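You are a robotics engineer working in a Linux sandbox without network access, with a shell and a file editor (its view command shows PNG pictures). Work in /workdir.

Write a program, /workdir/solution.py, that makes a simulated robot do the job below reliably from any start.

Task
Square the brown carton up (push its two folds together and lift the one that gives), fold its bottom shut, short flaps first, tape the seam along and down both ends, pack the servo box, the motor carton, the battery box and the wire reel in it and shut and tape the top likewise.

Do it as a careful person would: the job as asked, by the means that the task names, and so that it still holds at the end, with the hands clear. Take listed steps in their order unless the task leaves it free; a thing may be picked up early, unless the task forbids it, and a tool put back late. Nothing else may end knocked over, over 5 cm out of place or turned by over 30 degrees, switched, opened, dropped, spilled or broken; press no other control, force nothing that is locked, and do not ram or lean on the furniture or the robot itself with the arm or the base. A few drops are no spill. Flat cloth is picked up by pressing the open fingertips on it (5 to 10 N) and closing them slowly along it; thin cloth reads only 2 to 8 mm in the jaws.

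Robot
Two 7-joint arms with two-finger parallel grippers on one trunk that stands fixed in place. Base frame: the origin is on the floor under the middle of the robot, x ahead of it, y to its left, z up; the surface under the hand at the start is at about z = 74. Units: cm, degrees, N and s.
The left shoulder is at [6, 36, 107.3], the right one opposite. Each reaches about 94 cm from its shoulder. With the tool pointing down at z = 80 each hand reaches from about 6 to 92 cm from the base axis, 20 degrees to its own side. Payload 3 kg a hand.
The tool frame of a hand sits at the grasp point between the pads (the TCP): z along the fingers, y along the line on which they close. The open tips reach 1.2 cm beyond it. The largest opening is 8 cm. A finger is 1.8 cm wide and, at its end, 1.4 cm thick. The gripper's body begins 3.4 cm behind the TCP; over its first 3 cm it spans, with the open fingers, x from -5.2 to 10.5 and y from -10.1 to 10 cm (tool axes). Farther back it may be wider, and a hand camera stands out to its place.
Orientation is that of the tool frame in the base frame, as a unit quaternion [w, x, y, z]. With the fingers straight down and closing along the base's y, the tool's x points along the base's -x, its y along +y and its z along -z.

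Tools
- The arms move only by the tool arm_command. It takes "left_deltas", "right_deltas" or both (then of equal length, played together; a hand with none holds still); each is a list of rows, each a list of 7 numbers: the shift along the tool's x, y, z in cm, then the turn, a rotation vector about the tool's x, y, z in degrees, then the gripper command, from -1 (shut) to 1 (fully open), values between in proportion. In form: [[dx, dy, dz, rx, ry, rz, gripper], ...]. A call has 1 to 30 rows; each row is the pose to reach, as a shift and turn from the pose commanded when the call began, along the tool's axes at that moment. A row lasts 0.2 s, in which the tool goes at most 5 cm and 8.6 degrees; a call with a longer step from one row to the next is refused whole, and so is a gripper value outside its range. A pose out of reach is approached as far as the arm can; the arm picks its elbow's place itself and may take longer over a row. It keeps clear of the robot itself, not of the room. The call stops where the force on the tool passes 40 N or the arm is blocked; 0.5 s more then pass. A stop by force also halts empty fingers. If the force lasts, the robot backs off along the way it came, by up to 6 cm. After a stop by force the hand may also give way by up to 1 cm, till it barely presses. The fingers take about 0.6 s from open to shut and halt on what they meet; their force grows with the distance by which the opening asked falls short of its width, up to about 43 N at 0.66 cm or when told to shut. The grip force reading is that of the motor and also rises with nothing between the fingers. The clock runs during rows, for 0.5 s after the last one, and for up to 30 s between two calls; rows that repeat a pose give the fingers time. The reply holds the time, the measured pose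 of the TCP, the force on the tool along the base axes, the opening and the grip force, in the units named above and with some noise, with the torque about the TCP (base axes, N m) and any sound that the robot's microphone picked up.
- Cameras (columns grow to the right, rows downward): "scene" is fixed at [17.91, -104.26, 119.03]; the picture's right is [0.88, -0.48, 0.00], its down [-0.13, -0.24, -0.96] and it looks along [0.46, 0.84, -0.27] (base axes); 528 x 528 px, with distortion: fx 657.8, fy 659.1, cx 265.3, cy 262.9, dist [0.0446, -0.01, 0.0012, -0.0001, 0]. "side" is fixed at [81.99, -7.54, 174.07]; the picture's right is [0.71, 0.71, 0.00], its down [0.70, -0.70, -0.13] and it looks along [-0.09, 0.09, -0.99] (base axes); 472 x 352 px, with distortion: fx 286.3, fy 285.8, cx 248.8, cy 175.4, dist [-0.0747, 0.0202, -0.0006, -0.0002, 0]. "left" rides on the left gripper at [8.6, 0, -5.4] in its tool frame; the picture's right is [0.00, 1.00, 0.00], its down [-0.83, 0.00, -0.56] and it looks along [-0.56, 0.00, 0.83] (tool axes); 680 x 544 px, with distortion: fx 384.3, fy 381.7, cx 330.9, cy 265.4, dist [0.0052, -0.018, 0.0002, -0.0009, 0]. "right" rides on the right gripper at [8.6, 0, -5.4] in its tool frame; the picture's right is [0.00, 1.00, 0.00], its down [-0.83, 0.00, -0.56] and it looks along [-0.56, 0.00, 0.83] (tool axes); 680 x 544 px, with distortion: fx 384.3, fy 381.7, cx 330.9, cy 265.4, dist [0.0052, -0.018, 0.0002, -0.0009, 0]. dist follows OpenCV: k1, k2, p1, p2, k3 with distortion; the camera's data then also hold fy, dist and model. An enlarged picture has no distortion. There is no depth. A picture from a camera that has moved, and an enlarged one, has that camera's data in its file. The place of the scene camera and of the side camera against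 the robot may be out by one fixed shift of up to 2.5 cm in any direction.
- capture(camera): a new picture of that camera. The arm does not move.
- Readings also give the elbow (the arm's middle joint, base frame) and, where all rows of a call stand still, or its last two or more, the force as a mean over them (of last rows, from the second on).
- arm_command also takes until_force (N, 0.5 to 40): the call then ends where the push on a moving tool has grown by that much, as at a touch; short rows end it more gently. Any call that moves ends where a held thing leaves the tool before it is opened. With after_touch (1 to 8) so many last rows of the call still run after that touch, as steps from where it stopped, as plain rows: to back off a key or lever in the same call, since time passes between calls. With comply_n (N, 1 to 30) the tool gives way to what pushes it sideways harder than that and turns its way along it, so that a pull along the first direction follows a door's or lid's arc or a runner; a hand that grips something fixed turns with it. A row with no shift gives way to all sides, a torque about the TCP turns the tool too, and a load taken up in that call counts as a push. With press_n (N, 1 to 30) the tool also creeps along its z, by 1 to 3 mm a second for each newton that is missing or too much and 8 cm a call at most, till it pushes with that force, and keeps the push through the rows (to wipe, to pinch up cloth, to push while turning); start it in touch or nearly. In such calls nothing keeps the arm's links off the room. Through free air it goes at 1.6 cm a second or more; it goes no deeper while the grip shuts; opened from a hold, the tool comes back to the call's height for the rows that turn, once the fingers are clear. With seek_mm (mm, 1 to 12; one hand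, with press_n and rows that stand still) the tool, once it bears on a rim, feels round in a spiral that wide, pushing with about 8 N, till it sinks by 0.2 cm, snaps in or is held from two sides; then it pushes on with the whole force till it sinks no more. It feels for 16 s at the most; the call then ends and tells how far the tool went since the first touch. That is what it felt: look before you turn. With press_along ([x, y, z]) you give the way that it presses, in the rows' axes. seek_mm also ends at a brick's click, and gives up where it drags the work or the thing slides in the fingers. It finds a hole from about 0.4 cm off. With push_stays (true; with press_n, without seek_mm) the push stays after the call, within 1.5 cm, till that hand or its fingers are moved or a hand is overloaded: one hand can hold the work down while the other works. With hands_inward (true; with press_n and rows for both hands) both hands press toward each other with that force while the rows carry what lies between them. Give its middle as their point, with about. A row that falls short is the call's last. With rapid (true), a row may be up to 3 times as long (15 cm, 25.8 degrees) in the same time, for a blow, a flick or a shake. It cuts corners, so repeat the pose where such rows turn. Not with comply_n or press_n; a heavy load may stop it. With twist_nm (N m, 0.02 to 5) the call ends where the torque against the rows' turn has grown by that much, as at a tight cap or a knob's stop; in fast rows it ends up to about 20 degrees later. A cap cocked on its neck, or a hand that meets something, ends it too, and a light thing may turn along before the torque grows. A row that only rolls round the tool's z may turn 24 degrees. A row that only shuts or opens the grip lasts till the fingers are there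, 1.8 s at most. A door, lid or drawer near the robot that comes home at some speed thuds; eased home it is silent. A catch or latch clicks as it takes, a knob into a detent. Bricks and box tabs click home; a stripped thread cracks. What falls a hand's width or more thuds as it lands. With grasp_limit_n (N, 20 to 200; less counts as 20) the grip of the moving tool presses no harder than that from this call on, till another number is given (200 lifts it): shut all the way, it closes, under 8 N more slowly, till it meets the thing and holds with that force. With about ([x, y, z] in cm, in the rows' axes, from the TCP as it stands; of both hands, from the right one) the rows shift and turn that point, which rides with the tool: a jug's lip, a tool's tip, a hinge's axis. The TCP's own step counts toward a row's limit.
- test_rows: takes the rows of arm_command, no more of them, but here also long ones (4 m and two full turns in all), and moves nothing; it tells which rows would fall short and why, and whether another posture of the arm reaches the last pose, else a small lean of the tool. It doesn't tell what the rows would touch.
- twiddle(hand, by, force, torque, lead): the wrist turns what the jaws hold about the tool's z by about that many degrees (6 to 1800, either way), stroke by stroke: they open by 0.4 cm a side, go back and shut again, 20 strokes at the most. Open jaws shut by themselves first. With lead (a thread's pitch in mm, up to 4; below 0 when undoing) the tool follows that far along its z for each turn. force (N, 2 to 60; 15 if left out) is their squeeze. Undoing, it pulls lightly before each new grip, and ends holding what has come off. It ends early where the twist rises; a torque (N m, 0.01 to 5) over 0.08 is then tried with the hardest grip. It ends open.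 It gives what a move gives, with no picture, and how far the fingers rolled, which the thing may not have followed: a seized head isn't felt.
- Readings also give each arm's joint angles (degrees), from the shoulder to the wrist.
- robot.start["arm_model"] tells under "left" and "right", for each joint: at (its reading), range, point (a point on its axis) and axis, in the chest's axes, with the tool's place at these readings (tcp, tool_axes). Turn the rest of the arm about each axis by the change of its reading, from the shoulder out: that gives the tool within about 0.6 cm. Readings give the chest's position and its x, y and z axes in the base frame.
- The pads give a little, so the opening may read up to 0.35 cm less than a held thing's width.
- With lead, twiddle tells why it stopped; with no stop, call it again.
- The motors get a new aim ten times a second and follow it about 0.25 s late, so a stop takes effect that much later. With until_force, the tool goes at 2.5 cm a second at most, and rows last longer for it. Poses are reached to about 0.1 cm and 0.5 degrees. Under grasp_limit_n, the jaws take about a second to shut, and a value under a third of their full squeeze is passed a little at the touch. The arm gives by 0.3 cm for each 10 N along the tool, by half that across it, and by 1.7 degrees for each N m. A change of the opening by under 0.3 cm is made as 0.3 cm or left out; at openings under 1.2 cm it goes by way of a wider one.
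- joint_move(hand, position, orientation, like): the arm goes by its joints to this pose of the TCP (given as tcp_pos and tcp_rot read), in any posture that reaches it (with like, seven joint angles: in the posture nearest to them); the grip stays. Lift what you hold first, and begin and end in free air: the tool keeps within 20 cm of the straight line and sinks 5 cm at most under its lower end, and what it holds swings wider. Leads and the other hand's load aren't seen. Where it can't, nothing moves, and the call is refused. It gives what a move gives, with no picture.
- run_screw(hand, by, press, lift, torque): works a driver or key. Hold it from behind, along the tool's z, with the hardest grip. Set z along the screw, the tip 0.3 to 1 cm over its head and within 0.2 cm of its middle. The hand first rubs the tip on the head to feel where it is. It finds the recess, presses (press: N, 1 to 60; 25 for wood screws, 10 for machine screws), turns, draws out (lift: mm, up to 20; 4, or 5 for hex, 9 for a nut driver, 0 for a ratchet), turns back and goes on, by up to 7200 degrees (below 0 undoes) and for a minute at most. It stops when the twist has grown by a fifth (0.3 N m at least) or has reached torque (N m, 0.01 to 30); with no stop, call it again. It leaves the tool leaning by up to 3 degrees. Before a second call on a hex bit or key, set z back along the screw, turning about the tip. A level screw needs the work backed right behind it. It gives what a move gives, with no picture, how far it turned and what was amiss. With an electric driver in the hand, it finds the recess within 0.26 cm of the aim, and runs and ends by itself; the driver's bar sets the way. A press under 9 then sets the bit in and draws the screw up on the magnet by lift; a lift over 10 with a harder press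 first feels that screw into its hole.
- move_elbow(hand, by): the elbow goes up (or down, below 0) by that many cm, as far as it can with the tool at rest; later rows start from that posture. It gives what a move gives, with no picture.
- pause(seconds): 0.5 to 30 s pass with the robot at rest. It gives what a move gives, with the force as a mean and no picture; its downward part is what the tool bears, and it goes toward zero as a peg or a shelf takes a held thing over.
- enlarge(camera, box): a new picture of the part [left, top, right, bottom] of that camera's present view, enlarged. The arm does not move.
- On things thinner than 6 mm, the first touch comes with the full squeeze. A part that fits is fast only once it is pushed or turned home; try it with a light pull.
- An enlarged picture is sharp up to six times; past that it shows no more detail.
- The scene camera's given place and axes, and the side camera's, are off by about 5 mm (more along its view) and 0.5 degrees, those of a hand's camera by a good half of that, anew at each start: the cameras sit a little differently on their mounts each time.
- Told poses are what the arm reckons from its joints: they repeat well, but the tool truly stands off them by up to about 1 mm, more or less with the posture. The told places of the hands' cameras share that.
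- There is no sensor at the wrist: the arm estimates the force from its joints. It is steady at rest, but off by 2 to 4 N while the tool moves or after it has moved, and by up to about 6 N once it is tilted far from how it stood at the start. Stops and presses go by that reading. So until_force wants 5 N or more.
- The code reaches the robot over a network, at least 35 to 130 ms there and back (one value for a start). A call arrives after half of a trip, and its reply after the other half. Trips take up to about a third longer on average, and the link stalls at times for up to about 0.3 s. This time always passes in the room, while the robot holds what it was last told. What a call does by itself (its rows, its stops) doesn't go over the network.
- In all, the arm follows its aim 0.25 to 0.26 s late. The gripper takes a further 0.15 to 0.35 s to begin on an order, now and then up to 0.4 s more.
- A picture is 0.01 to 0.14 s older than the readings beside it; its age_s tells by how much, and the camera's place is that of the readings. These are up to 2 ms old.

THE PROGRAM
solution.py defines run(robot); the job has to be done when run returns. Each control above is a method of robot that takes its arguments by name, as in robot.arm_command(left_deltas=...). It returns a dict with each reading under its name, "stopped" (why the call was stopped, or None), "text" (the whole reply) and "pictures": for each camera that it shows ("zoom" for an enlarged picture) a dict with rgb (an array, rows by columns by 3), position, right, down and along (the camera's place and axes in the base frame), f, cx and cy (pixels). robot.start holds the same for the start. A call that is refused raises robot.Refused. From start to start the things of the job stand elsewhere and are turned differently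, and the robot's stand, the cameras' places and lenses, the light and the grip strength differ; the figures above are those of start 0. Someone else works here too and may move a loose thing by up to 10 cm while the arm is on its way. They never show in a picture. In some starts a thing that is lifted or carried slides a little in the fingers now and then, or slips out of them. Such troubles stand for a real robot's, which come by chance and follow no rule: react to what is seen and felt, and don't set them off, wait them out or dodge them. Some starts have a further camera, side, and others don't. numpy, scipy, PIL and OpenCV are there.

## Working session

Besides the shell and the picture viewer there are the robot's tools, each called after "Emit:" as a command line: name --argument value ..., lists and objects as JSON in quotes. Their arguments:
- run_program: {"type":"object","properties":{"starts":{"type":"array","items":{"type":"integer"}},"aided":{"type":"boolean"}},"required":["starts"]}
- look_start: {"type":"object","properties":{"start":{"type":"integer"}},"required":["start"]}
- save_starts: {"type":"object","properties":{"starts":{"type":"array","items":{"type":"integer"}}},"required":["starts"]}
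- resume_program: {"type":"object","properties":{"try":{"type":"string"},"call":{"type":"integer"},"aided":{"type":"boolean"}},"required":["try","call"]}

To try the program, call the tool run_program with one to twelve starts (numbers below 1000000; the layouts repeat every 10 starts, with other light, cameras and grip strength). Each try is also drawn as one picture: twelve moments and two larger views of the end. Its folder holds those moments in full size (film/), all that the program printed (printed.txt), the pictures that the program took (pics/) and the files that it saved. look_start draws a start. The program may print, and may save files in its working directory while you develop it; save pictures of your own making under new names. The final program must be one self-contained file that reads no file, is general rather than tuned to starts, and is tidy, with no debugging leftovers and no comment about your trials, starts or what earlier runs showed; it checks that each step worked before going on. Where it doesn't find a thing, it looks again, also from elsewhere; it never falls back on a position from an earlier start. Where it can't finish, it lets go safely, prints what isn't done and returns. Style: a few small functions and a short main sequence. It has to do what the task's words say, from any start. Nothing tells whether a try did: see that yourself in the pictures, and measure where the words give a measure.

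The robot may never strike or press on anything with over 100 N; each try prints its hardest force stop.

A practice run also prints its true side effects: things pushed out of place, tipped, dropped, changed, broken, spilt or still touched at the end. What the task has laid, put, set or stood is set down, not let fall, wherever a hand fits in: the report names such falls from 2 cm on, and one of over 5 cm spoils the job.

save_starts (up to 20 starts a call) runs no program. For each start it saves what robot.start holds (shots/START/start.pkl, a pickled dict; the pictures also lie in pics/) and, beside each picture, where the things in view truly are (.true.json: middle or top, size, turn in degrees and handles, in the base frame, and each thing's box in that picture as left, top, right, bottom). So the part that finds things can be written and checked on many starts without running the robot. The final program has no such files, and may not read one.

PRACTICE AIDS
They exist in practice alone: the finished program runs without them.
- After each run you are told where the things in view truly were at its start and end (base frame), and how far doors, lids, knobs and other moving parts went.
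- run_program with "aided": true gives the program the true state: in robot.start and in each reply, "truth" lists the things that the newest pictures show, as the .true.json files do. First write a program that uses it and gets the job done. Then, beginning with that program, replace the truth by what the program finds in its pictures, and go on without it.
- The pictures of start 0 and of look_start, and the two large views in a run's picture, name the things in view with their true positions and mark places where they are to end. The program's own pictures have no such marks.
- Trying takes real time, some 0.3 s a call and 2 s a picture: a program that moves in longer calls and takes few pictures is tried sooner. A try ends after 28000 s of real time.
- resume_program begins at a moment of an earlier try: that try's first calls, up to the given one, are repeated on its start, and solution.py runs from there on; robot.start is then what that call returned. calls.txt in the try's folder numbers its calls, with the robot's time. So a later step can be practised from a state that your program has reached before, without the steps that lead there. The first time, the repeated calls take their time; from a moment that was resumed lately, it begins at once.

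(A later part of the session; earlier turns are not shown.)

```bash
cd /workdir && sed -n 330,660p dev/main.py
```

```text
        rest(arms, spot)
        views = [arms.view(hand) for hand in HANDS]
        points = np.vstack([view.blob("card", spot + 6 * Z, 32) for view in views])
        if len(points) > 5000:
            x, y, _ = points.mean(axis=0)
            numbers, overlap = fit(views, "card", shape, [(x, y, *guess) for guess in guesses], (1, 1, *steps))
            if overlap > 0.88:
                return numbers, views
    raise Stuck("the carton is not seen lying or standing as it should")


def on_long_wall(corner):
    """The carton's frame when it lies flat or open, in a frame on the table under its middle, x along the tube."""
    return pose((CARD + SHORT / 2 * abs(np.sin(np.radians(corner)))) * Z, rot(Y, -90))


def lying_shape(corner):
    return carried(on_long_wall(corner), carton_shape(corner))


def find_lying(arms, place):
    def shape(x, y, yaw, corner):
        return carried(pose((x, y, TABLE), rot(Z, yaw)), lying_shape(corner))

    guesses = [(yaw, corner) for yaw in range(-30, 31, 15) for corner in (3, 45, 90)]
    (x, y, yaw, corner), views = find_carton(arms, place, shape, guesses, (3, 4))
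    return Carton(pose((x, y, TABLE), rot(Z, yaw)), corner, 0, 0, views)


def find_standing(arms, place, height):
    """The carton upright with its middle at that height: on its open flaps, or on its shut bottom."""
    def shape(x, y, yaw, corner, *upper):
        frame = pose((x, y, TABLE + height), rot(Z, yaw))
        return carried(frame, carton_shape(corner, 0 if height == ON_FLAPS else 90, *np.minimum(upper, 90)))

    flaps = [(0, 0), (80, 0), (80, 50), (-15, -65), (80, -65)]
    guesses = [(WORK_YAW + yaw, 90, shorts, longs, longs) for yaw in range(-80, 81, 20) for shorts, longs in flaps]
    (x, y, yaw, corner, shorts, *longs), views = find_carton(arms, place, shape, guesses, (3, 3, 8, 8, 8))
    return Carton(pose((x, y, TABLE + height), rot(Z, yaw)), corner, shorts, longs, views)


def fit_form(view, colour, solids, middle):
    """Fits solids that lie on the table, one of them near the middle. Returns their frame and the overlap."""
    def frame(x, y, turn):
        return pose((x, y, TABLE), rot(Z, turn))

    guesses = [(*(middle - rot(Z, turn) @ solid.mean(axis=0))[:2], turn) for solid in solids for turn in range(-180, 180, 10)]
    numbers, overlap = fit([view], colour, lambda *at: [carried(frame(*at), solid) for solid in solids], guesses, (0.5, 0.5, 5))
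    return frame(*numbers), overlap


def find_thing(arms, hand, name, colour, forms, spots, distance):
    """Searches round the spots in turn and takes a last look from right above the thing.

    The forms are the solids that it shows for each way of lying, the usual way first. Returns its frame and that way.
    """
    for spot in spots:
        for height in (45, distance, distance, distance):
            target = np.array([*spot, TABLE + 2.5])
            arms.move(hand, viewpoint(hand, target, height, 17), gap=8)
            view = arms.view(hand)
            points = view.blob(colour, target, height / 2)
            if len(points) < 100:
                break
            fits = [(*fit_form(view, colour, solids, points.mean(axis=0)), way) for way, solids in forms.items()]
            frame, overlap, way = max(fits, key=lambda found: found[1] + 0.08 * (found is fits[0]))
            if height == distance and overlap > 0.6 and norm(frame[:2, 3] - spot) < 2.5:
                return frame, way
            spot = frame[:2, 3]
    raise Stuck(f"the {name} is not found")


def shift_of(arms, hands, colour, solids, frame):
    """How far a thing now shows from where it was found."""
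    def shape(x, y):
        return [carried(frame, solid) + (x, y, 0) for solid in solids]

    shift, overlap = fit([arms.view(hand) for hand in hands], colour, shape, [(0, 0)], (0.4, 0.4))
    expect(overlap > 0.4, "a thing is no longer where it was found")
    return shift


def calibrate(arms, hand, colour, solids, frame, distance):
    """Looks at a thing from two sides, which shows how far the camera sits off its told place."""
    shifts, turns = [], []
    for yaw in (60, 180):
        arms.move(hand, viewpoint(hand, frame[:3, 3] + 2.5 * Z, distance, 17, yaw))
        shifts.append(shift_of(arms, [hand], colour, solids, frame))
        turns.append(arms.aim[hand][:2, :2])
    offset = np.linalg.solve(turns[0] - turns[1], shifts[1] - shifts[0])
    expect(norm(offset) < 1, "two looks at a thing disagree")
    arms.camera_offset[hand][:2] += offset


def gun_solids(face=1):
    """The red pieces of the tape gun, its handle and its hub; with face -1 its plate lies on top and hides part of both."""
    hub = drum((7.3, 7.3, 0), HUB)
    if face > 0:
        return [block((13, 2.1, 3.1), (-8.8, -1.85, 2.9)), hub]
    return [block((11, 2.1, 3.1), (-9.8, 1.85, 2.3)), hub[hub[:, 1] > 2.3] * (1, -1, 1)]


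def find_gun(arms):
    """Returns the gun's frame and its face."""
    forms = {face: gun_solids(face) for face in SIDES}
    return find_thing(arms, "right", "tape gun", "gun", forms, [(72, -38), (66, -55), (72, -22), (84, -8)], 32)


def part_solids(size):
    return [(drum if size[0] == size[1] else block)(size, (0, 0, 0.4 + size[2] / 2))]


def find_part(arms, part):
    """Returns the part's frame and its length, width and height as it lies."""
    a, b, c = part.size
    forms = {size: part_solids(size) for size in ((a, b, c), (a, c, b), (b, c, a))}
    return find_thing(arms, "left", part.name, part.colour, forms, [(74, 32), (64, 28), (74, 12), (62, 14)], 22)


def survey(arms):
    """Calibrates the hand cameras. Returns a work place with room between the tape gun and the parts, and the gun's frame."""
    gun, face = find_gun(arms)
    calibrate(arms, "right", "gun", gun_solids(face), gun, 32)
    frame, size, part = min(((*find_part(arms, part), part) for part in PARTS), key=lambda found: found[0][1, 3])
    arms.tuck()
    calibrate(arms, "left", part.colour, part_solids(size), frame, 22)
    return np.array([WORK_X, min(max(-6, gun[1, 3] + 30), frame[1, 3] - 29.5), TABLE]), gun


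# ---------------------------------------------------------------- squaring the carton up

def bring(arms, place):
    """Slides the flat carton to the place under the fingertips of both hands."""
    def hands(frame, lift):
        return [frame @ placed((-1, y, z + lift), down(0), TIP) for y, z in ((15.2, 0.55), (-8, 0.8))]

    carton, goal = find_lying(arms, place), pose(place - 3 * X)
    if carton.corner > 15 or all(apart(carton.frame, goal) < (1.5, 5)):
        return True
    arms.both(hands(carton.frame, 12), hands(carton.frame, 2), gap=3)
    arms.both(*[hands(blend(carton.frame, goal, share), 0) for share in np.linspace(0, 1, 6)], step=0.6)
    arms.both(hands(goal, 12))


def drawn_in(corner):
    """Where the middle of the lower long wall is kept while the carton opens."""
    return np.interp(corner, (20, 75), (SHORT / 2, 0))


def on_folds(frame, corner, squeeze, rock=None, lift=None):
    """Both hands with a fingertip's edge in the two folds, when the carton is open by that corner angle.

    The carton is rocked up about the lower crease between the folds and drawn to the right as it opens.
    """
    rock = np.interp(corner, (30, 90, 145), (0, 30, 42)) if rock is None else rock
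    lift = np.interp(corner, (8, 30), (0.1, 0.8)) if lift is None else lift
    crease = np.array([0, drawn_in(corner) - LONG / 2, CARD + lift])
    left, right = crease + LONG * rot(X, rock) @ Y, crease - SHORT * rot(X, rock - corner) @ Y
    inward = squeeze * (right - left) / norm(right - left)
    left_tilt = np.interp(corner - rock, (8, 45, 60, 103), (10, 25, 38, 75))
    right_tilt = np.interp(corner, (2, 10, 60), (12, 20, 35))
    return [frame @ placed(left + inward, rot(X, -left_tilt) @ down(90), TIP_EDGE),
            frame @ placed(right - inward, rot(X, right_tilt) @ down(-90), TIP_EDGE)]


def square_up(arms, place):
    """Pushes the two folds together, lifts the right one and bends the creases past square until they stay."""
    def squeeze(corner):
        return np.interp(corner, (10, 30, 90), (0.9, 0.55, 0.35))

    def opened(corners):
        return [on_folds(frame, corner, squeeze(corner)) for corner in corners]

    carton = find_lying(arms, place)
    if abs(carton.corner - 90) < 20:
        return True
    start = carton.corner if carton.corner > 8 else 1.25
    frame = carton.frame @ pose((SHORT / 2 * np.cos(np.radians(start)) - drawn_in(start)) * Y)
    beside = on_folds(frame, start, -0.8, 0, 0.1)
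    arms.both([raised(hand, 12) for hand in beside], gap=4)
    arms.tuck()
    arms.both([raised(hand, 3) for hand in beside])
    expect(norm(shift_of(arms, HANDS, "card", lying_shape(start), carton.frame)) < 1.2, "the carton has been moved")
    arms.both(beside, step=0.6)
    arms.both(on_folds(frame, start, squeeze(start), 0, 0.1), step=0.3)
    corners = np.linspace(start, 132, 23)
    arms.both(*opened(corners[1:3]), step=1)
    expect((arms.force("left") - arms.force("right")) @ frame[:3, 1] > 8, "the fingers have slipped off the folds")
    arms.both(*opened(corners[3:]), step=1)
    arms.call("pause", seconds=15)
    way_back = zip(np.interp(range(11), (0, 5, 10), (105, 105, 88)), np.interp(range(11), (0, 5, 10), (33, 15, 6)))
    arms.both(*opened(np.linspace(132, 105, 6)[1:]), *[on_folds(frame, a, 0.3, rock, 0.2) for a, rock in way_back], step=0.8)
    left, right = arms.aim["left"], arms.aim["right"]
    clear = [pose(frame[:3, :3] @ (0, 2.5, 0)) @ left, pose(frame[:3, :3] @ (0, -2, 1.5)) @ right]
    arms.both(clear, step=0.6)
    arms.both([pose(clear[0][:3, 3] + (0, 3, 26), down(60)), pose(clear[1][:3, 3] + (0, -3, 14), down(-60))])


def carry_by_flap(arms, start, way, corner):
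    """Pinches the long flap at the open end, takes the tube from its frame along the way and sets it down."""
    expect(abs(corner - 90) < 25, "the tube is not square")
    pinch = pose(SHORT / 2 * rot(Z, corner - 90) @ X + (CARD / 2, 0, 10.4), down(90))
    before = start @ pinch @ pose(-6 * Z)
    arms.move("left", pose((56, 30, TABLE + 40), down(-45)))
    arms.settle("right", raised(before, 15), POSTURE["right" if start[2, 2] > 0.5 else "pinch"])
    arms.move("right", before, gap=4)
    arms.move("right", start @ pinch, step=2)
    arms.grip("right", 0, grasp_limit_n=200)
    expect(0.05 < arms.opening("right") < 0.8, "the flap is not in the fingers")
    arms.move("right", *[frame @ pinch for frame in (raised(start, 2), *way)], step=2, turn=6)
    arms.move("right", raised(arms.aim["right"], -2.3), until_force=5)
    arms.grip("right", 4)
    arms.move("right", raised(arms.aim["right"], 9))


def stand_up(arms, place):
    """Stands the tube on its top flaps at the place; one that has slipped on the way may stand already."""
    shares, upright = np.linspace(0, 1, 9), pose(place + ON_FLAPS * Z)
    goal = upright @ pose(turn=rot(Z, WORK_YAW - 180))
    try:
        tube = find_lying(arms, place)
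        start = tube.frame @ on_long_wall(tube.corner)
        way = [raised(blend(start, upright, s), 7 * np.sin(np.pi * (0.85 * s + 0.1)) + 2 * s) for s in shares]
    except Stuck:
        tube = find_standing(arms, place, ON_FLAPS)
        start = upright = pose(tube.frame[:3, 3], rot(Z, (yaw_of(tube.frame) + 170) % 180 - 170))
        way = []
    carry_by_flap(arms, start, way + [raised(blend(upright, goal, s), 2) for s in shares], tube.corner)
    frame = find_standing(arms, place, ON_FLAPS).frame
    expect(norm(frame[:2, 3] - place[:2]) < 3 and abs(yaw_of(frame) - WORK_YAW) < 10, "the tube is not at its place")
    return True


# ---------------------------------------------------------------- folding

def on_flap(out, angle, radius, off):
    """A point at that radius on the upper flap that faces out, folded in by the angle, and so far off its outside."""
    half, hinge = (LONG / 2, SHORT_HINGE) if out[1] else (SHORT / 2, LONG_HINGE)
    sine, cosine = np.sin(np.radians(angle)), np.cos(np.radians(angle))
    return out * (half + CARD / 2 - radius * sine + off * cosine) + Z * (hinge + radius * cosine + off * sine)


def at_shorts(frame, angle, radius, off, gap):
    """Both hands with their inner finger at a short flap each."""
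    tilt = np.interp(angle, (30, 70), (0, 8))
    return [frame @ placed(on_flap(side * Y, angle, radius, off), rot(X, -side * tilt) @ down(90 + 90 * side),
                           (0, gap / 2 + 0.7, 0.5)) for side in SIDES]


def fold_shorts(arms, carton):
    """Bends the short flaps far in, so that they spring back to level."""
    def gap(angle):
        return np.interp(angle, (-15, 60), (2, 8))

    def hands(angle, lift=0):
        radius = np.interp(angle, (-50, -15, 40, 110, 148), (7.5, 5.5, 5.5, 4.2, 3.6))
        return at_shorts(raised(carton.frame, lift), angle, radius, 0.95, gap(angle))

    angles = np.linspace(min(carton.shorts, 0) - 15, 148, 19)
    arms.both(hands(angles[0], 8), hands(angles[0]), gap=2)
    arms.both(*map(hands, angles), gap=gap(angles), step=1.2)
    arms.call("pause", seconds=8)
    arms.both(*map(hands, np.linspace(148, 70, 5)), hands(70, 10), step=2)


def spread_shorts(arms, place):
    """Bends the short top flaps outward, out of the way of the wrist."""
    def hands(angle, lift=0):
        return at_shorts(raised(carton.frame, lift), angle, 6, -0.95, 8)

    carton = find_standing(arms, place, TOP)
    if carton.shorts < -12:
        return True
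    arms.both(hands(10, 8), gap=8)
    arms.both(hands(10), step=2)
    arms.both(*map(hands, np.linspace(10, -64, 9)), step=1.2)
    arms.call("pause", seconds=4)
    arms.both(*map(hands, (-45, -25, -5)), hands(-5, 8), step=2)


def at_long(frame, side, point, tilt):
    """A hand, camera outward and tilted so, with its fingertips at the point, mirrored to its own side."""
    return frame @ placed(point * (side, 1, 1), rot(Y, side * tilt) @ down(90 + 90 * side), (0, 0, 0.3))


def fold_longs(arms, carton):
    """Folds both long flaps down and holds them there, so that they spring back only to a low roof.

    Spread flaps would shove the light carton about, so the left one goes first and then holds it down.
    """
    def hands(angles, shift=0):
        return [at_long(carton.frame, side, on_flap(X, a, np.interp(a, (-70, -40, 30, 80), (7.5, 6, 6, 4.6)), 1.2) + shift,
                        np.interp(a, (-60, -12, 0, 70), (28, 8, 8, 28))) for side, a in zip(SIDES, angles)]

    start = np.full(2, min(*carton.longs, 0) - 14)
    stages = [(-15, -22), (30, -22), (60, -35), (85, -50), (97, -50), (97, 70)] if start[0] < -45 else []
    stages = [start, *stages, (93, 93)]
    arms.both(hands(start, 3 * X + 9 * Z), hands(start), gap=5)
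    for a, b in zip(stages, stages[1:]):
        arms.both(*map(hands, np.linspace(a, b, int(np.abs(np.subtract(a, b)).max() / 8) + 2)[1:]), step=1.2)
    arms.call("pause", seconds=8)
    arms.both(*[hands((a, a)) for a in (70, 50, 30)], hands((20, 20), 8 * (X + Z)), step=2)


def fold_shut(arms, place, height):
    """Folds the upper flaps, the short ones first; the long ones would jam on a short one that stays too high."""
    before = find_standing(arms, place, height)
    if min(before.longs) > 38:
        return True
    fold_shorts(arms, before)
    carton = find_standing(arms, place, height)
    slid = (inv(before.frame) @ carton.frame)[1, 3]
    expect(carton.shorts > 20 and abs(slid) < 0.55, "the short flaps are not folded evenly")
    fold_longs(arms, carton)


def spread_longs(arms, place):
    """Bends the long top flaps outward, so that a hand can go down into the carton."""
    def hands(angle, radius, lift=0):
        point = on_flap(X, angle, radius, -1.2) + lift * Z
        return [at_long(carton.frame, side, point, np.interp(angle, (-90, 0), (-5, 12))) for side in SIDES]

    carton = find_standing(arms, place, TOP)
    if max(carton.longs) < -55:
        return True
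    arms.both(hands(8, 6.3, 9), gap=5)
    arms.both(hands(8, 6.3), step=2)
    arms.both(*[hands(a, np.interp(a, (-80, -20), (5.5, 6.3))) for a in np.linspace(8, -116, 15)], step=1.2)
    arms.call("pause", seconds=5)
    arms.both(*[hands(a, 5.5) for a in (-90, -65, -40)], hands(-40, 5.5, 10), step=2)
```

```bash
cd /workdir && sed -n 660,960p dev/main.py
```

```text
def turn_over(arms, place):
    """Takes the carton by its long walls between the fingertips of both hands and rolls it onto its bottom."""
    def hands(frame, tilt, across, lift=0):
        edge = 0.9 * np.sign(tilt)
        return [raised(frame @ placed((side * across, 0, -edge - 1), np.column_stack([-Z, -side * Y, -side * X])
                                      @ rot(Y, -tilt), (edge, 0, 1.2)), lift) for side in SIDES]

    def rolled(share):
        aloft = blend(raised(start, 6.5), pose(place + (ON_FLAPS + 6.5) * Z, rot(Z, WORK_YAW)), share)
        return hands(aloft @ pose(turn=rot(X, 180 * share)), 26 * share - 13, 7.2)

    start = find_standing(arms, place, ON_FLAPS).frame
    end = pose(place + TOP * Z, rot(Z, WORK_YAW) @ rot(X, 180))
    arms.both(hands(start, -60, 20, 14), gap=8)
    arms.tuck()
    arms.both(hands(start, -28, 11), hands(start, -13, 9.3))
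    arms.both(hands(start, -13, 7.2), step=0.5)
    arms.both(rolled(0), step=1.5)
    arms.both(*[rolled(share) for share in np.linspace(0, 1, 25)])
    arms.both(hands(end, 13, 7.2, 1.7), step=1.5)
    arms.both(hands(end, 13, 7.2), step=0.5)
    arms.both(hands(end, 13, 10, 0.2), step=1)
    arms.both(hands(end, 60, 18, 19), [pose(place + (-4, 22 * side, 36), down(0)) for side in SIDES])
    find_standing(arms, place, TOP)
    return True


# ---------------------------------------------------------------- taping

def with_roller(frame, along, height, lean):
    """The right hand's pose that has the gun's roller over the seam's line, so high above the carton's top."""
    turn = rot(X, -lean) @ np.column_stack([-Z, -Y, -X])
    return frame @ placed((0, along, TOP + height), turn, ROLLER) @ pose(HANDLE, down(0))


def run_gun(arms, frame, *way, **options):
    """Moves the roller through (along, height, lean) points. Returns what is heard meanwhile."""
    arms.sounds.clear()
    arms.move("right", *[with_roller(frame, *point) for point in way], **options)
    expect(abs(arms.opening("right") - HANDLE_WIDTH) < 0.3, "the gun does not sit in the fingers")
    return list(arms.sounds)


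def creep(arms, frame, start, towards):
    """Takes the roller in small steps from the start until the tape takes. Returns its place for a firm press."""
    for point in start + np.outer(np.arange(0, 2.7, 0.25), towards):
        if "rip" in run_gun(arms, frame, point, step=0.5):
            return point + 0.2 * np.array(towards)
    raise Stuck("the tape does not take on the card")


def lay_tape(arms, frame):
    """Runs the gun up the far end, along the seam and down the near end, while the left hand holds the flaps."""
    def on_seam(height):
        return frame @ placed((0, 5, TOP + height), rot(X, -20) @ down(-90), TIP_EDGE)

    def on_side(across, height):
        return frame @ placed((across, 0, TOP + height), rot(Y, 40) @ down(180), TIP_EDGE)

    roll = partial(run_gun, arms, frame)
    arms.move("left", on_seam(10), gap=8)
    arms.tuck()
    arms.move("left", on_seam(6))
    arms.move("left", on_seam(2.5), on_seam(-0.5), gap=(8, 6), step=1)
    roll((-14.5, -4.55, -22), step=2)
    far, _, _ = creep(arms, frame, (-13.55, -4.55, -22), (1, 0, 0))
    creep(arms, frame, (far, -1.5, -22), (1, 0, 0))
    roll((far - 0.3, 0, -22), (far - 0.3, 2, -22), (-10.3, 2, -22), step=0.5)
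    _, top, _ = creep(arms, frame, (-10.3, 1.75, -22), (0, -1, 0))
    roll((-9.5, top, -22), (-7, top, -22), step=0.5)
    arms.move("left", on_seam(5), blend(on_seam(6), on_side(12, 6), 0.6), on_side(10, 5), on_side(5.5, 2))
    arms.move("left", on_side(5.5, -0.6), step=1)
    roll((-2, top, -12), (11, top, -8), (14.2, top, 0), step=1)
    roll((14.2, 0.3, 60), (14.2, -1.6, 62), step=1, turn=5)
    near, _, _ = creep(arms, frame, (13.55, -1.6, 62), (-1, 0, 0))
    creep(arms, frame, (near, -4.15, 62), (-1, 0, 0))
    expect("snap" in roll((near + 0.2, -4.15, 38), step=0.5, turn=3), "the tape is not cut")
    roll((16, -4, 40), step=1)
    arms.move("left", on_side(5.5, 5), on_side(12, 10))
    roll((16, 0, 15))


def tape_contrast(arms, frame):
    """Looks from both ends at points along the strip: by how much their colour is stronger than the card beside them."""
    arms.both([frame @ pose((0, 16 * side, TOP + 13), down(-90 * side)) for side in SIDES], gap=8)
    line = [(LONG / 2 + CARD, TOP - depth) for depth in (4.5, 1.5)] + [(along, TOP) for along in (9, 6, 3, 0)]
    contrast = []
    for view, side in zip(map(arms.view, HANDS), SIDES):
        points = carried(frame, [[(across, side * along, z) for across in (-5.5, -1, 1, 5.5)] for along, z in line])
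        strength = cv2.remap(cv2.blur(view.strength, (5, 5)), np.float32(view.pixels(points)), None, cv2.INTER_LINEAR)
        contrast.append(strength[:, 1:3].max(axis=1) - strength[:, ::3].mean(axis=1))
    return np.array(contrast)


def grip_handle(arms, hold, squeeze):
    expect(not arms.move("right", hold, until_force=15), "the way to the gun's handle is blocked")
    arms.grip("right", 0, grasp_limit_n=squeeze)
    expect(abs(arms.opening("right") - HANDLE_WIDTH) < 0.3, "the gun's handle is not in the fingers")


def release_handle(arms, hold):
    arms.move("right", raised(hold, -0.2), until_force=8)
    arms.grip("right", 6)
    arms.move("right", raised(hold, 15))


def drag_gun(arms, frame, hub):
    """Presses on the hub of a gun that has fallen beside the carton and slides it to the right."""
    local = carried(inv(frame), hub)
    inward = frame[:3, :3] @ (np.clip(local, (-7, -11, 0), (7, 11, 0)) - local)
    press = placed(hub, down(np.degrees(np.arctan2(inward[1], inward[0]))) @ rot(Y, -10), TIP)
    arms.move("right", raised(press, 18), gap=0)
    expect(arms.move("right", raised(press, -1), until_force=8), "the gun is not under the fingers")
    arms.move("right", pose(-8 * Y) @ arms.aim["right"], step=1, press_n=15)
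    arms.move("right", raised(arms.aim["right"], 18))


def handle_arc(gun, face, yaw, lean=0):
    """The right hand's way as it raises the handle's end and the gun stays on its nose; it leans as it rises."""
    return [gun @ pose(NOSE + rot(Y, pitch) @ (HANDLE_END * (1, face, 1) - NOSE), rot(Y, -lean * pitch) @ down(yaw))
            for pitch in range(0, 81, 10)]


def lay_home(arms, up, back):
    """Lifts a fallen gun by the handle's end till it hangs from a light grip, and lays it down along another arc."""
    arms.move("right", raised(up[0], 20), raised(up[0], 6), gap=6)
    grip_handle(arms, up[0], 20)
    halfway = pose((up[-1][:3, 3] + back[-1][:3, 3]) / 2, down(60))
    arms.move("right", *up, *[raised(hand, 6) for hand in (up[-1], halfway, back[-1])], *back[:0:-1], step=2, turn=5)
    release_handle(arms, back[0])


def crowded(frame, hands):
    """Whether the right hand would meet the carton in one of these poses, or have it between itself and the gun's place."""
    x, y, _ = np.vstack([carried(inv(frame) @ hand, HAND_OUTLINE) for hand in hands]).T
    return np.any((x > -SHORT / 2 - 2) & (abs(y) < LONG / 2 + 2)) or np.all(x > -SHORT)


def take_gun(arms, frame, home):
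    """Grips the gun's handle; a fallen gun is first brought clear of the carton and laid as it was."""
    for _ in range(8):
        gun, face = find_gun(arms)
        hold, turned = gun @ pose(HANDLE, down(0)), not -60 < yaw_of(gun) < 120
        in_order = face > 0 and apart(gun, home)[1] < 40
        up = handle_arc(gun, face, 180 * turned)
        if crowded(frame, [hold] if in_order else up):
            drag_gun(arms, frame, carried(gun, HUB * (1, face, 1)))
        elif not in_order:
            lay_home(arms, up, handle_arc(home, 1, 180 * (turned != (face < 0)), 0.6))
        else:
            arms.move("right", raised(hold, 14), raised(hold, 7), gap=6)
            expect(norm(shift_of(arms, ["right"], "gun", gun_solids(), gun)) < 0.7, "the tape gun has been moved")
            return grip_handle(arms, hold, 200)
    raise Stuck("the tape gun does not lie as it should")


def tape(arms, place, height, home):
    """Tapes the upper seam and lays the gun back."""
    carton = find_standing(arms, place, height)
    frame, hold = carton.frame, home @ pose(HANDLE, down(0))
    if min(carton.longs) > 70 and tape_contrast(arms, frame).min() > 0.08:
        return True
    rest(arms, place)
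    take_gun(arms, frame, home)
    lifted, upended = pose((-2, 0, 14)) @ hold, pose((64, -38, TABLE + 34), with_roller(frame, 0, 0, 0)[:3, :3])
    over_far = with_roller(frame, -16, 3, -10)
    arms.move("right", raised(arms.aim["right"], 10), lifted, step=2)
    try:
        arms.move("right", upended, over_far @ pose(-15 * Z), over_far)
        lay_tape(arms, frame)
    finally:
        if arms.opening("right") > 1:
            above = raised(arms.aim["right"], 6)
            arms.move("right", above, pose((above[0, 3], -32, above[2, 3]), above[:3, :3]), upended, lifted, raised(hold, 3))
            release_handle(arms, hold)


# ---------------------------------------------------------------- packing

def grasps(part, frame, size):
    """The left hand's poses on a part, the best first, each with its opening and how far it is off the part's middle."""
    out = frame[:3, 3] - SHOULDER["left"]
    bearing = np.degrees(np.arctan2(out[1], out[0]))
    least = bearing + np.interp(norm(out[:2]), (60, 68), (-135, -185))
    along = bearing - 90 if size[0] == size[1] else yaw_of(frame)
    for quarter, room, off in ((0, 2.2, 0), (1, 1.4, 0), (0, 1.2, 1.3), (0, 1.2, -1.3)):
        top = pose(frame[:3, 3] + (size[2] + 0.1) * Z, down(least + (along + 90 * quarter - least) % 180))
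        yield in_reach("left", top @ pose(off * X, rot(Y, part.grip_tilt))), size[1 - quarter] + room, off


def take_part(arms, part):
    """Grips a part where its neighbours leave room. Returns the hand's pose there and the part's corners in its frame."""
    frame, size = find_part(arms, part)
    arms.tuck()
    for grasp, gap, off in grasps(part, frame, size):
        arms.move("left", raised(grasp, 12), raised(grasp, 5), gap=gap)
        expect(norm(shift_of(arms, ["left"], part.colour, part_solids(size), frame)) < 0.6, f"the {part.name} has been moved")
        if not arms.move("left", grasp, until_force=8):
            arms.grip("left", 0, grasp_limit_n=20)
            expect(arms.opening("left") > 2.5, f"the {part.name} is not in the fingers")
            return grasp, block(size, (-off, 0, size[2] / 2 - 0.3)) @ rot(Y, np.degrees(np.arcsin(grasp[2, 0])))
        arms.move("left", raised(grasp, 12), pose(raised(grasp, 12)[:3, 3], down(-75)))
    raise Stuck(f"the way to the {part.name} is blocked")


def set_down(arms, goal):
    """Lowers the left hand's part until it bears, and lets go."""
    arms.move("left", raised(goal, -3.5), until_force=6)
    arms.grip("left", arms.opening("left") + 1.5)


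def pack(arms, place, part):
    """Puts a part in its place in the carton, flush with a long wall."""
    def off_bed(outward, height):
        return pose(carton.frame[:3, :3] @ (side * outward, 0, height)) @ bed

    carton, side = find_standing(arms, place, TOP), np.sign(part.edge)
    if any(len(view.blob(part.colour, carton.frame[:3, 3], 10)) > 150 for view in carton.views):
        return True
    grasp, held = take_part(arms, part)
    turn = down(90 + 90 * side) @ rot(Y, part.tilt)
    corners = held @ turn.T
    bed = carton.frame @ pose((part.edge - side * np.max(side * corners[:, 0]), 0, part.bed - TOP - corners[:, 2].min()), turn)
    aside = pose(carton.frame[:3, 3] + (-4, 26, 20), down(-60))
    arms.move("left", raised(grasp, 10), aside, off_bed(-2, 18))
    if arms.move("left", off_bed(-1.5, 4.8), off_bed(0.3, 4.5), off_bed(0, 4), until_force=10):
        arms.move("left", off_bed(-2, 18), aside, raised(grasp, 10), raised(grasp, 3))
        set_down(arms, grasp)
        raise Stuck("the way into the carton is blocked")
    set_down(arms, bed)
    arms.move("left", off_bed(-1, 5), off_bed(-2, 18), step=2)


# ---------------------------------------------------------------- the job

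def withdraw(arms):
    """Lets go and takes the hands back, up and apart."""
    for hand, side in zip(HANDS, SIDES):
        arms.aim[hand] = arms.tcp(hand)
        back = arms.aim[hand] @ pose(-2 * Z)
        with suppress(Stuck):
            arms.grip(hand, arms.opening(hand) + 2)
            arms.move(hand, back, raised(back, max(0, TABLE + 36 - back[2, 3])), step=2)
        with suppress(Stuck):
            arms.settle(hand, pose((56, 30 * side, TABLE + 42), down(-45 * side)), POSTURE[hand])


def carry_out(arms, name, step, *details):
    """Repeats a step until it reports what it has seen done."""
    for _ in range(TRIES):
        try:
            result = step(arms, *details)
            if result is not None:
                return result
        except Stuck as trouble:
            print(f"{name}: {trouble}")
            withdraw(arms)
    raise Stuck(name)


def plan(place, gun):
    """The steps in their order: a name, a function and what it is given."""
    return [("bring the carton within reach", bring, place),
            ("square the carton up", square_up, place),
            ("stand it bottom up", stand_up, place),
            ("fold the bottom shut", fold_shut, place, ON_FLAPS),
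            ("tape the bottom", tape, place, ON_FLAPS, gun),
            ("turn the carton over", turn_over, place),
            ("spread the long top flaps", spread_longs, place),
            ("spread the short top flaps", spread_shorts, place),
            *[(f"pack the {part.name}", pack, place, part) for part in PARTS],
            ("fold the top shut", fold_shut, place, TOP),
            ("tape the top", tape, place, TOP, gun)]


def run(robot):
    arms, steps = Arms(robot), [("the whole job",)]
    try:
        steps = plan(*carry_out(arms, "find the tape gun and the parts", survey))
        while steps:
            carry_out(arms, *steps[0])
            steps.pop(0)
        print("Done: the carton is packed and taped.")
    except Stuck:
        withdraw(arms)
        print("Not done:", "; ".join(name for name, *_ in steps))
```

```bash
cd /workdir && cat dev/mk2.sh && cat dev/wrap.py && cat dev/x8.py && cat dev/harness.py && ls runs | tail -20
```

```text
#!/bin/bash
# dev/mk2.sh [try call]
cd /workdir
R=None; [ -n "$1" ] && R="('$1', $2)"
{ cat dev/main.py dev/wrap.py $EXTRA; echo "RESUME = $R"; cat dev/harness.py; } > solution.py
python3 -m py_compile solution.py

# ================================================================ DEV WRAPPER
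import os, sys, pickle, inspect, time
np.set_printoptions(precision=2, suppress=True, linewidth=200)
_call = Arms.call
_N = [0]
def _where():
    skip = ('call', '_logged', '_where', 'play', 'follow', 'both', 'move', 'grip', '<genexpr>', '<listcomp>', 'settle', 'run_gun', 'view', 'creep', 'tuck', 'grip_handle', 'release_handle')
    f = sys._getframe(1)
    while f.f_code.co_name in skip: f = f.f_back
    return f'{f.f_code.co_name}:{f.f_lineno}'
def _logged(self, control, **kw):
    _N[0] += 1
    r = _call(self, control, **kw)
    if control in ('capture', 'enlarge'): return r
    hs = [h for h in HANDS if h + '_deltas' in kw or kw.get('hand') == h] or HANDS
    extra = [l for l in ('stopped', 'heard') if r.get(l)]
    words = [w for w in ('out of reach', 'leant', 'left the', 'slid', 'slipp', 'fell short') if w in r['text']]
    print(f"  #{_N[0]} t{r['time_s']:.0f} {_where()} {control if control != 'arm_command' else ''}",
          *[f"{h[0]}{np.round(r[h + '_tcp_pos'], 1)} F{np.round(r[h + '_force']).astype(int)} g{r[h + '_finger_gap']}" + (f" G{r[h + '_gripper_force']:.0f}" if r[h + '_gripper_force'] > 5 else '') for h in hs], *([f"ELBOW {r['left_elbow'][1]}"] if r['left_elbow'][1] > 39.5 else []),
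          *[f'{k}={r[k]}' for k in extra], *(['TEXT:', [l for l in r['text'].split('\n') if any(w in l for w in words)]] if words else []))
    return r
Arms.call = _logged
def _truth(arms):
    if 'truth' not in arms.robot.start: return {}
    r = arms.call('capture', camera='scene')
    return {t['name']: t for t in r.get('truth', [])}
_fit = fit
_K = [0]
def fit(views, colour, shape, guesses, steps):
    t = time.process_time()
    numbers, overlap = _fit(views, colour, shape, guesses, steps)
    _K[0] += 1
    print(f'  fit{_K[0]} {colour} {numbers} overlap {overlap:.3f} ({time.process_time() - t:.1f}s)')
    tiles = []
    for v in views:
        im = v.rgb.copy()
        for m, c in ((np.uint8(v.mask(colour)), (0, 255, 255)), (v.outline(shape(*numbers)), (255, 0, 255))):
            cv2.drawContours(im, cv2.findContours(m, cv2.RETR_LIST, cv2.CHAIN_APPROX_NONE)[0], -1, c, 1)
        tiles.append(im)
    cv2.imwrite(f'fit{_K[0]:03d}.jpg', np.hstack(tiles)[..., ::-1])
    return numbers, overlap
_vinit = View.__init__
def _vi(self, picture, offset):
    _vinit(self, picture, offset)
    lens = np.array([[picture["f"], 0, picture["cx"]], [0, picture.get("fy", picture["f"]), picture["cy"]], [0, 0, 1]])
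    self.rgb = cv2.undistort(picture["rgb"], lens, np.array(picture.get("dist", np.zeros(5))))
View.__init__ = _vi
_fs, _fl, _ft = find_standing, find_lying, find_thing
def _walls(T):
    ks = ['brown carton' + k for k in ('', ' back wall', ' left wall', ' right wall')]
    if not all(k in T for k in ks): return None
    w = np.array([T[k]['centre'] for k in ks]); d = w[2] - w[3]; e = w[0] - w[1]
    return w.mean(0), d, e
def find_standing(arms, *a, **k):
    c = _fs(arms, *a, **k); w = _walls(_truth(arms))
    if w:
        yaw = (np.degrees(np.arctan2(w[1][1], w[1][0])) - 90 - yaw_of(c.frame) + 90) % 180 - 90
        print('   ERR standing', c.frame[:3, :3].T @ (c.frame[:3, 3] - w[0]), f'yaw {-yaw:.1f} true corner {np.degrees(np.arccos(w[1] @ w[2] / norm(w[1]) / norm(w[2]))):.1f}')
    return c
def find_lying(arms, *a, **k):
    c = _fl(arms, *a, **k); T = _truth(arms); w = _walls(T)
    if w: print('   ERR lying', (c.frame[:3, 3] - w[0])[:2], f"yaw {yaw_of(c.frame) - T['brown carton']['yaw'] - 90:.1f} true corner {np.degrees(np.arccos(abs(w[1] @ w[2]) / norm(w[1]) / norm(w[2]))):.1f} z {w[0][2]:.2f}")
    return c
def find_thing(arms, hand, name, *a, **k):
    f, way = _ft(arms, hand, name, *a, **k); T = _truth(arms); t = T.get(name) or T.get('red ' + name)
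    print('   FOUND', name, way, f[:2, 3], f'{yaw_of(f):.0f}')
    if t: print('   ERR', name, f[:3, :3].T @ (f[:3, 3] - t['centre']), f"yaw {(yaw_of(f) - t['yaw'] + 90) % 180 - 90:.1f} tilt {t.get('tilt')}")
    return f, way
_cr, _ca, _tc, _co = creep, calibrate, tape_contrast, carry_out
def creep(arms, frame, start, towards):
    p = _cr(arms, frame, start, towards); print('   CREEP', np.array(start), '->', p); return p
def calibrate(arms, hand, *a):
    _ca(arms, hand, *a); print('   OFFSET', hand, arms.camera_offset[hand])
def tape_contrast(*a):
    c = _tc(*a); print('   CONTRAST', *c); return c
def carry_out(arms, name, *a):
    print('==', name); return _co(arms, name, *a)

def _held(arms, hand):
    T = _truth(arms)
    for n in ['red tape gun'] + [p.name for p in PARTS]:
        if n in T and norm(np.array(T[n]['centre']) - arms.tcp(hand)[:3, 3]) < 8:
            print('   HELD', n, carried(inv(arms.tcp(hand)), T[n]['centre']), 'yaw', T[n].get('yaw'), 'tilt', T[n].get('tilt'))
_lt, _sd = lay_tape, set_down
def lay_tape(arms, *a):
    _held(arms, 'right'); _lt(arms, *a); _held(arms, 'right')
def set_down(arms, *a):
    _held(arms, 'left'); _sd(arms, *a)
_seen = {}
_tr = _truth
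def _truth(arms):
    T = _tr(arms)
    for n in ['red tape gun', 'spares tray', 'teal t-shirt'] + [p.name for p in PARTS]:
        if n in T:
            c = np.array(T[n]['centre'])
            if n in _seen and norm(c - _seen[n]) > .7: print('   MOVED', n, _seen[n], '->', c, T[n].get('yaw'), T[n].get('tilt'))
            _seen[n] = c
    return T
# keep the reply short: details go to a file
_run0 = run
def run(robot):
    out = sys.stdout
    class Tee:
        f = open('detail.txt', 'w')
        def write(s, t): s.f.write(t); s.f.flush()
        def flush(s): pass
    sys.stdout = Tee()
    try: _run0(robot)
    finally:
        sys.stdout = out
        L = [l for l in open("detail.txt") if not l.startswith(("  ", "==", "CONTRAST", "TOP", "OFFSET"))]
        print(''.join(L)[-700:])

def tape(arms, place, height, home):
    rng = np.random.default_rng(int(abs(place[1] * 1000 + home[0, 3] * 100)))
    hold = home @ pose(HANDLE, down(0))
    for k in range(9):
        frame = find_standing(arms, place, height).frame
        for attempt in range(3):
            try:
                take_gun(arms, frame, home); print(f'take {k} ok after {attempt} retries, t={arms.now["time_s"]:.0f}'); break
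            except Stuck as e:
                print(f'take {k}: {e}'); withdraw(arms); frame = find_standing(arms, place, height).frame
        else: raise KeyboardInterrupt
        lifted, upended = pose((-2, 0, 14)) @ hold, pose((64, -38, TABLE + 34), with_roller(frame, 0, 0, 0)[:3, :3])
        over_far = with_roller(frame, -16, 3, -10)
        way = [lifted, upended, over_far @ pose(-15 * Z), over_far]
        s = rng.uniform(0.3, 2.0); i = int(s)
        arms.move("right", raised(arms.aim["right"], 10), *way[:i + 1], blend(way[i], way[i + 1], s - i))
        arms.grip("right", 5); arms.call('pause', seconds=1.5)
        print(f'drop {k} at {s:.2f}')
        withdraw(arms)
    raise KeyboardInterrupt
_run1 = run
def run(robot):
    try: _run1(robot)
    except KeyboardInterrupt: pass

class Recorder:
    def __init__(s, robot, old):
        s._r = robot; s._old = old; s._log = [old[0] if old else ('start', {}, robot.start)]
        s.start = s._log[0][2]; s.Refused = robot.Refused; s._out = sys.stdout
        if len(old) > 1: sys.stdout = open('replayed.txt', 'w')
    def __getattr__(s, name):
        def f(**kw):
            i = len(s._log)
            if i < len(s._old):
                n, k, r = s._old[i]
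                assert n == name, ('replay differs', i, n, name)
                if name == 'arm_command':
                    for key in ('left_deltas', 'right_deltas'):
                        if (key in k) != (key in kw) or key in k and np.abs(np.array(k[key][-1])-kw[key][-1]).max() > .3: print('replay rows differ at', i, file=s._out)
                if i == len(s._old)-1: sys.stdout = s._out
            else:
                try: r = getattr(s._r, name)(**kw)
                except s.Refused as e: r = ('refused', str(e))
            s._log.append((name, kw, r))
            if isinstance(r, tuple): raise s.Refused(r[1])
            return r
        return f
_run = run
def run(robot):
    old = pickle.load(open(f'../{RESUME[0]}/log.pkl', 'rb'))[:RESUME[1]+1] if RESUME else []
    rec = Recorder(robot, old)
    try: _run(rec)
    finally:
        sys.stdout = rec._out
        pickle.dump(rec._log, open('log.pkl', 'wb'))
045_start38
045_start39
046_start32
046_start36
047_start40
047_start42
047_start46
047_start48
047_start49
048_start49
048_start51
048_start53
048_start54
048_start55
048_start57
049_start3
050_start60
050_start63
050_start66
050_start69
```

```bash
cd /workdir && dev/mk2.sh; ls runs/050_start69 runs/050_start69/film | head -60; tail -40 runs/050_start69/detail.txt | cut -c1-220
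```

```text
runs/050_start69:
calls.txt
detail.txt
film
film.png
fit001.jpg
fit002.jpg
fit003.jpg
fit004.jpg
fit005.jpg
fit006.jpg
fit007.jpg
fit008.jpg
fit009.jpg
fit010.jpg
fit011.jpg
fit012.jpg
fit013.jpg
fit014.jpg
fit015.jpg
fit016.jpg
fit017.jpg
fit018.jpg
fit019.jpg
fit020.jpg
fit021.jpg
fit022.jpg
fit023.jpg
fit024.jpg
fit025.jpg
fit026.jpg
fit027.jpg
fit028.jpg
fit029.jpg
fit030.jpg
fit031.jpg
fit032.jpg
fit033.jpg
fit034.jpg
fit035.jpg
fit036.jpg
fit037.jpg
fit038.jpg
fit039.jpg
fit040.jpg
fit041.jpg
fit042.jpg
fit043.jpg
fit044.jpg
fit045.jpg
fit046.jpg
fit047.jpg
fit048.jpg
fit049.jpg
fit050.jpg
fit051.jpg
fit052.jpg
fit053.jpg
fit054.jpg
fit055.jpg
  fit81 card [ 64.26  -5.65  70.84  89.32 109.29  53.19  53.99] overlap 0.966 (0.7s)
   ERR standing [0.12 0.06 0.  ] yaw 0.2 true corner 89.6
  #207 t296 find_thing:389  r[ 72.9 -34.6 113.8] F[1 2 1] g7.99
  fit82 gun [ 85.73 -34.29 -20.02] overlap 0.429 (0.1s)
  fit83 gun [ 84.96 -28.81 147.23] overlap 0.607 (0.1s)
  #209 t298 find_thing:389  r[ 82.7 -24.8 100.6] F[0 1 0] g7.99
  fit84 gun [ 87.75 -38.63  49.28] overlap 0.499 (0.1s)
  fit85 gun [ 99.43 -42.41 -31.22] overlap 0.598 (0.1s)
  #211 t299 find_thing:389  r[ 90.5 -37.4  99. ] F[2 0 2] g7.99
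  fit86 gun [ 81.63 -33.88 158.34] overlap 0.502 (0.1s)
  fit87 gun [ 99.45 -41.66 -26.29] overlap 0.580 (0.1s)
  #213 t301 find_thing:389  r[ 81.5 -29.6 100.8] F[1 1 1] g7.99
  fit88 gun [ 83.41 -32.71 149.  ] overlap 0.362 (0.1s)
  fit89 gun [ 84.69 -29.17 149.02] overlap 0.562 (0.1s)
  #215 t304 find_thing:389  r[ 66.9 -51.7 113.7] F[1 1 2] g7.99
  #217 t306 find_thing:389  r[ 72.9 -18.7 113.8] F[1 1 2] g7.99
  fit90 gun [ 92.68 -36.55 140.36] overlap 0.468 (0.1s)
  fit91 gun [ 99.53 -42.26 -31.03] overlap 0.542 (0.1s)
  #219 t308 find_thing:389  r[ 87.  -32.2 100.2] F[1 0 1] g7.99
  fit92 gun [100.24 -38.07 -28.19] overlap 0.392 (0.1s)
  fit93 gun [ 84.47 -29.17 149.3 ] overlap 0.521 (0.1s)
  #221 t310 find_thing:389  r[ 82.4 -25.2 100.8] F[0 0 1] g7.99
  fit94 gun [ 87.99 -38.81  53.42] overlap 0.476 (0.1s)
  fit95 gun [ 99.21 -42.61 -33.41] overlap 0.603 (0.1s)
  #223 t311 find_thing:389  r[ 90.4 -37.7  99. ] F[1 0 0] g7.99
  fit96 gun [ 81.91 -33.98 157.6 ] overlap 0.502 (0.1s)
  fit97 gun [ 99.66 -41.41 -24.92] overlap 0.581 (0.1s)
  #225 t314 find_thing:389  r[ 75.8  -8.  112.9] F[0 0 0] g7.99
take 1: the tape gun is not found
  #227 t315 withdraw:903  l[ 59.8  11.6 121.3] F[0 0 1] g7.99
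  #228 t316 withdraw:904  l[ 59.7  12.  123.2] F[-1  1  2] g7.99
  #229 t318 withdraw:906 joint_move l[ 56.  30. 116.] F[1 1 2] g7.99
  #230 t318 withdraw:903  r[ 75.7  -7.9 112.9] F[1 0 1] g7.99
  #231 t319 withdraw:904  r[ 75.4  -7.5 114.9] F[0 0 2] g7.99
  #232 t322 withdraw:906 joint_move r[ 56. -30. 116.] F[1 0 1] g7.99
  #233 t324 rest:321  l[ 59.8  11.7 121.3] F[-1  1  2] g7.99 r[ 59.7 -23.6 121.3] F[0 0 0] g7.99
  #234 t326 rest:323 joint_move l[ 59.8  11.6 121.3] F[-1  2  2] g7.99
  #235 t327 rest:323 joint_move r[ 59.7 -23.6 121.3] F[0 1 0] g7.99
  fit98 card [64.22 -5.67 70.73 89.5  91.04 52.33 54.06] overlap 0.965 (0.7s)
   ERR standing [0.09 0.09 0.  ] yaw 0.1 true corner 89.6
```

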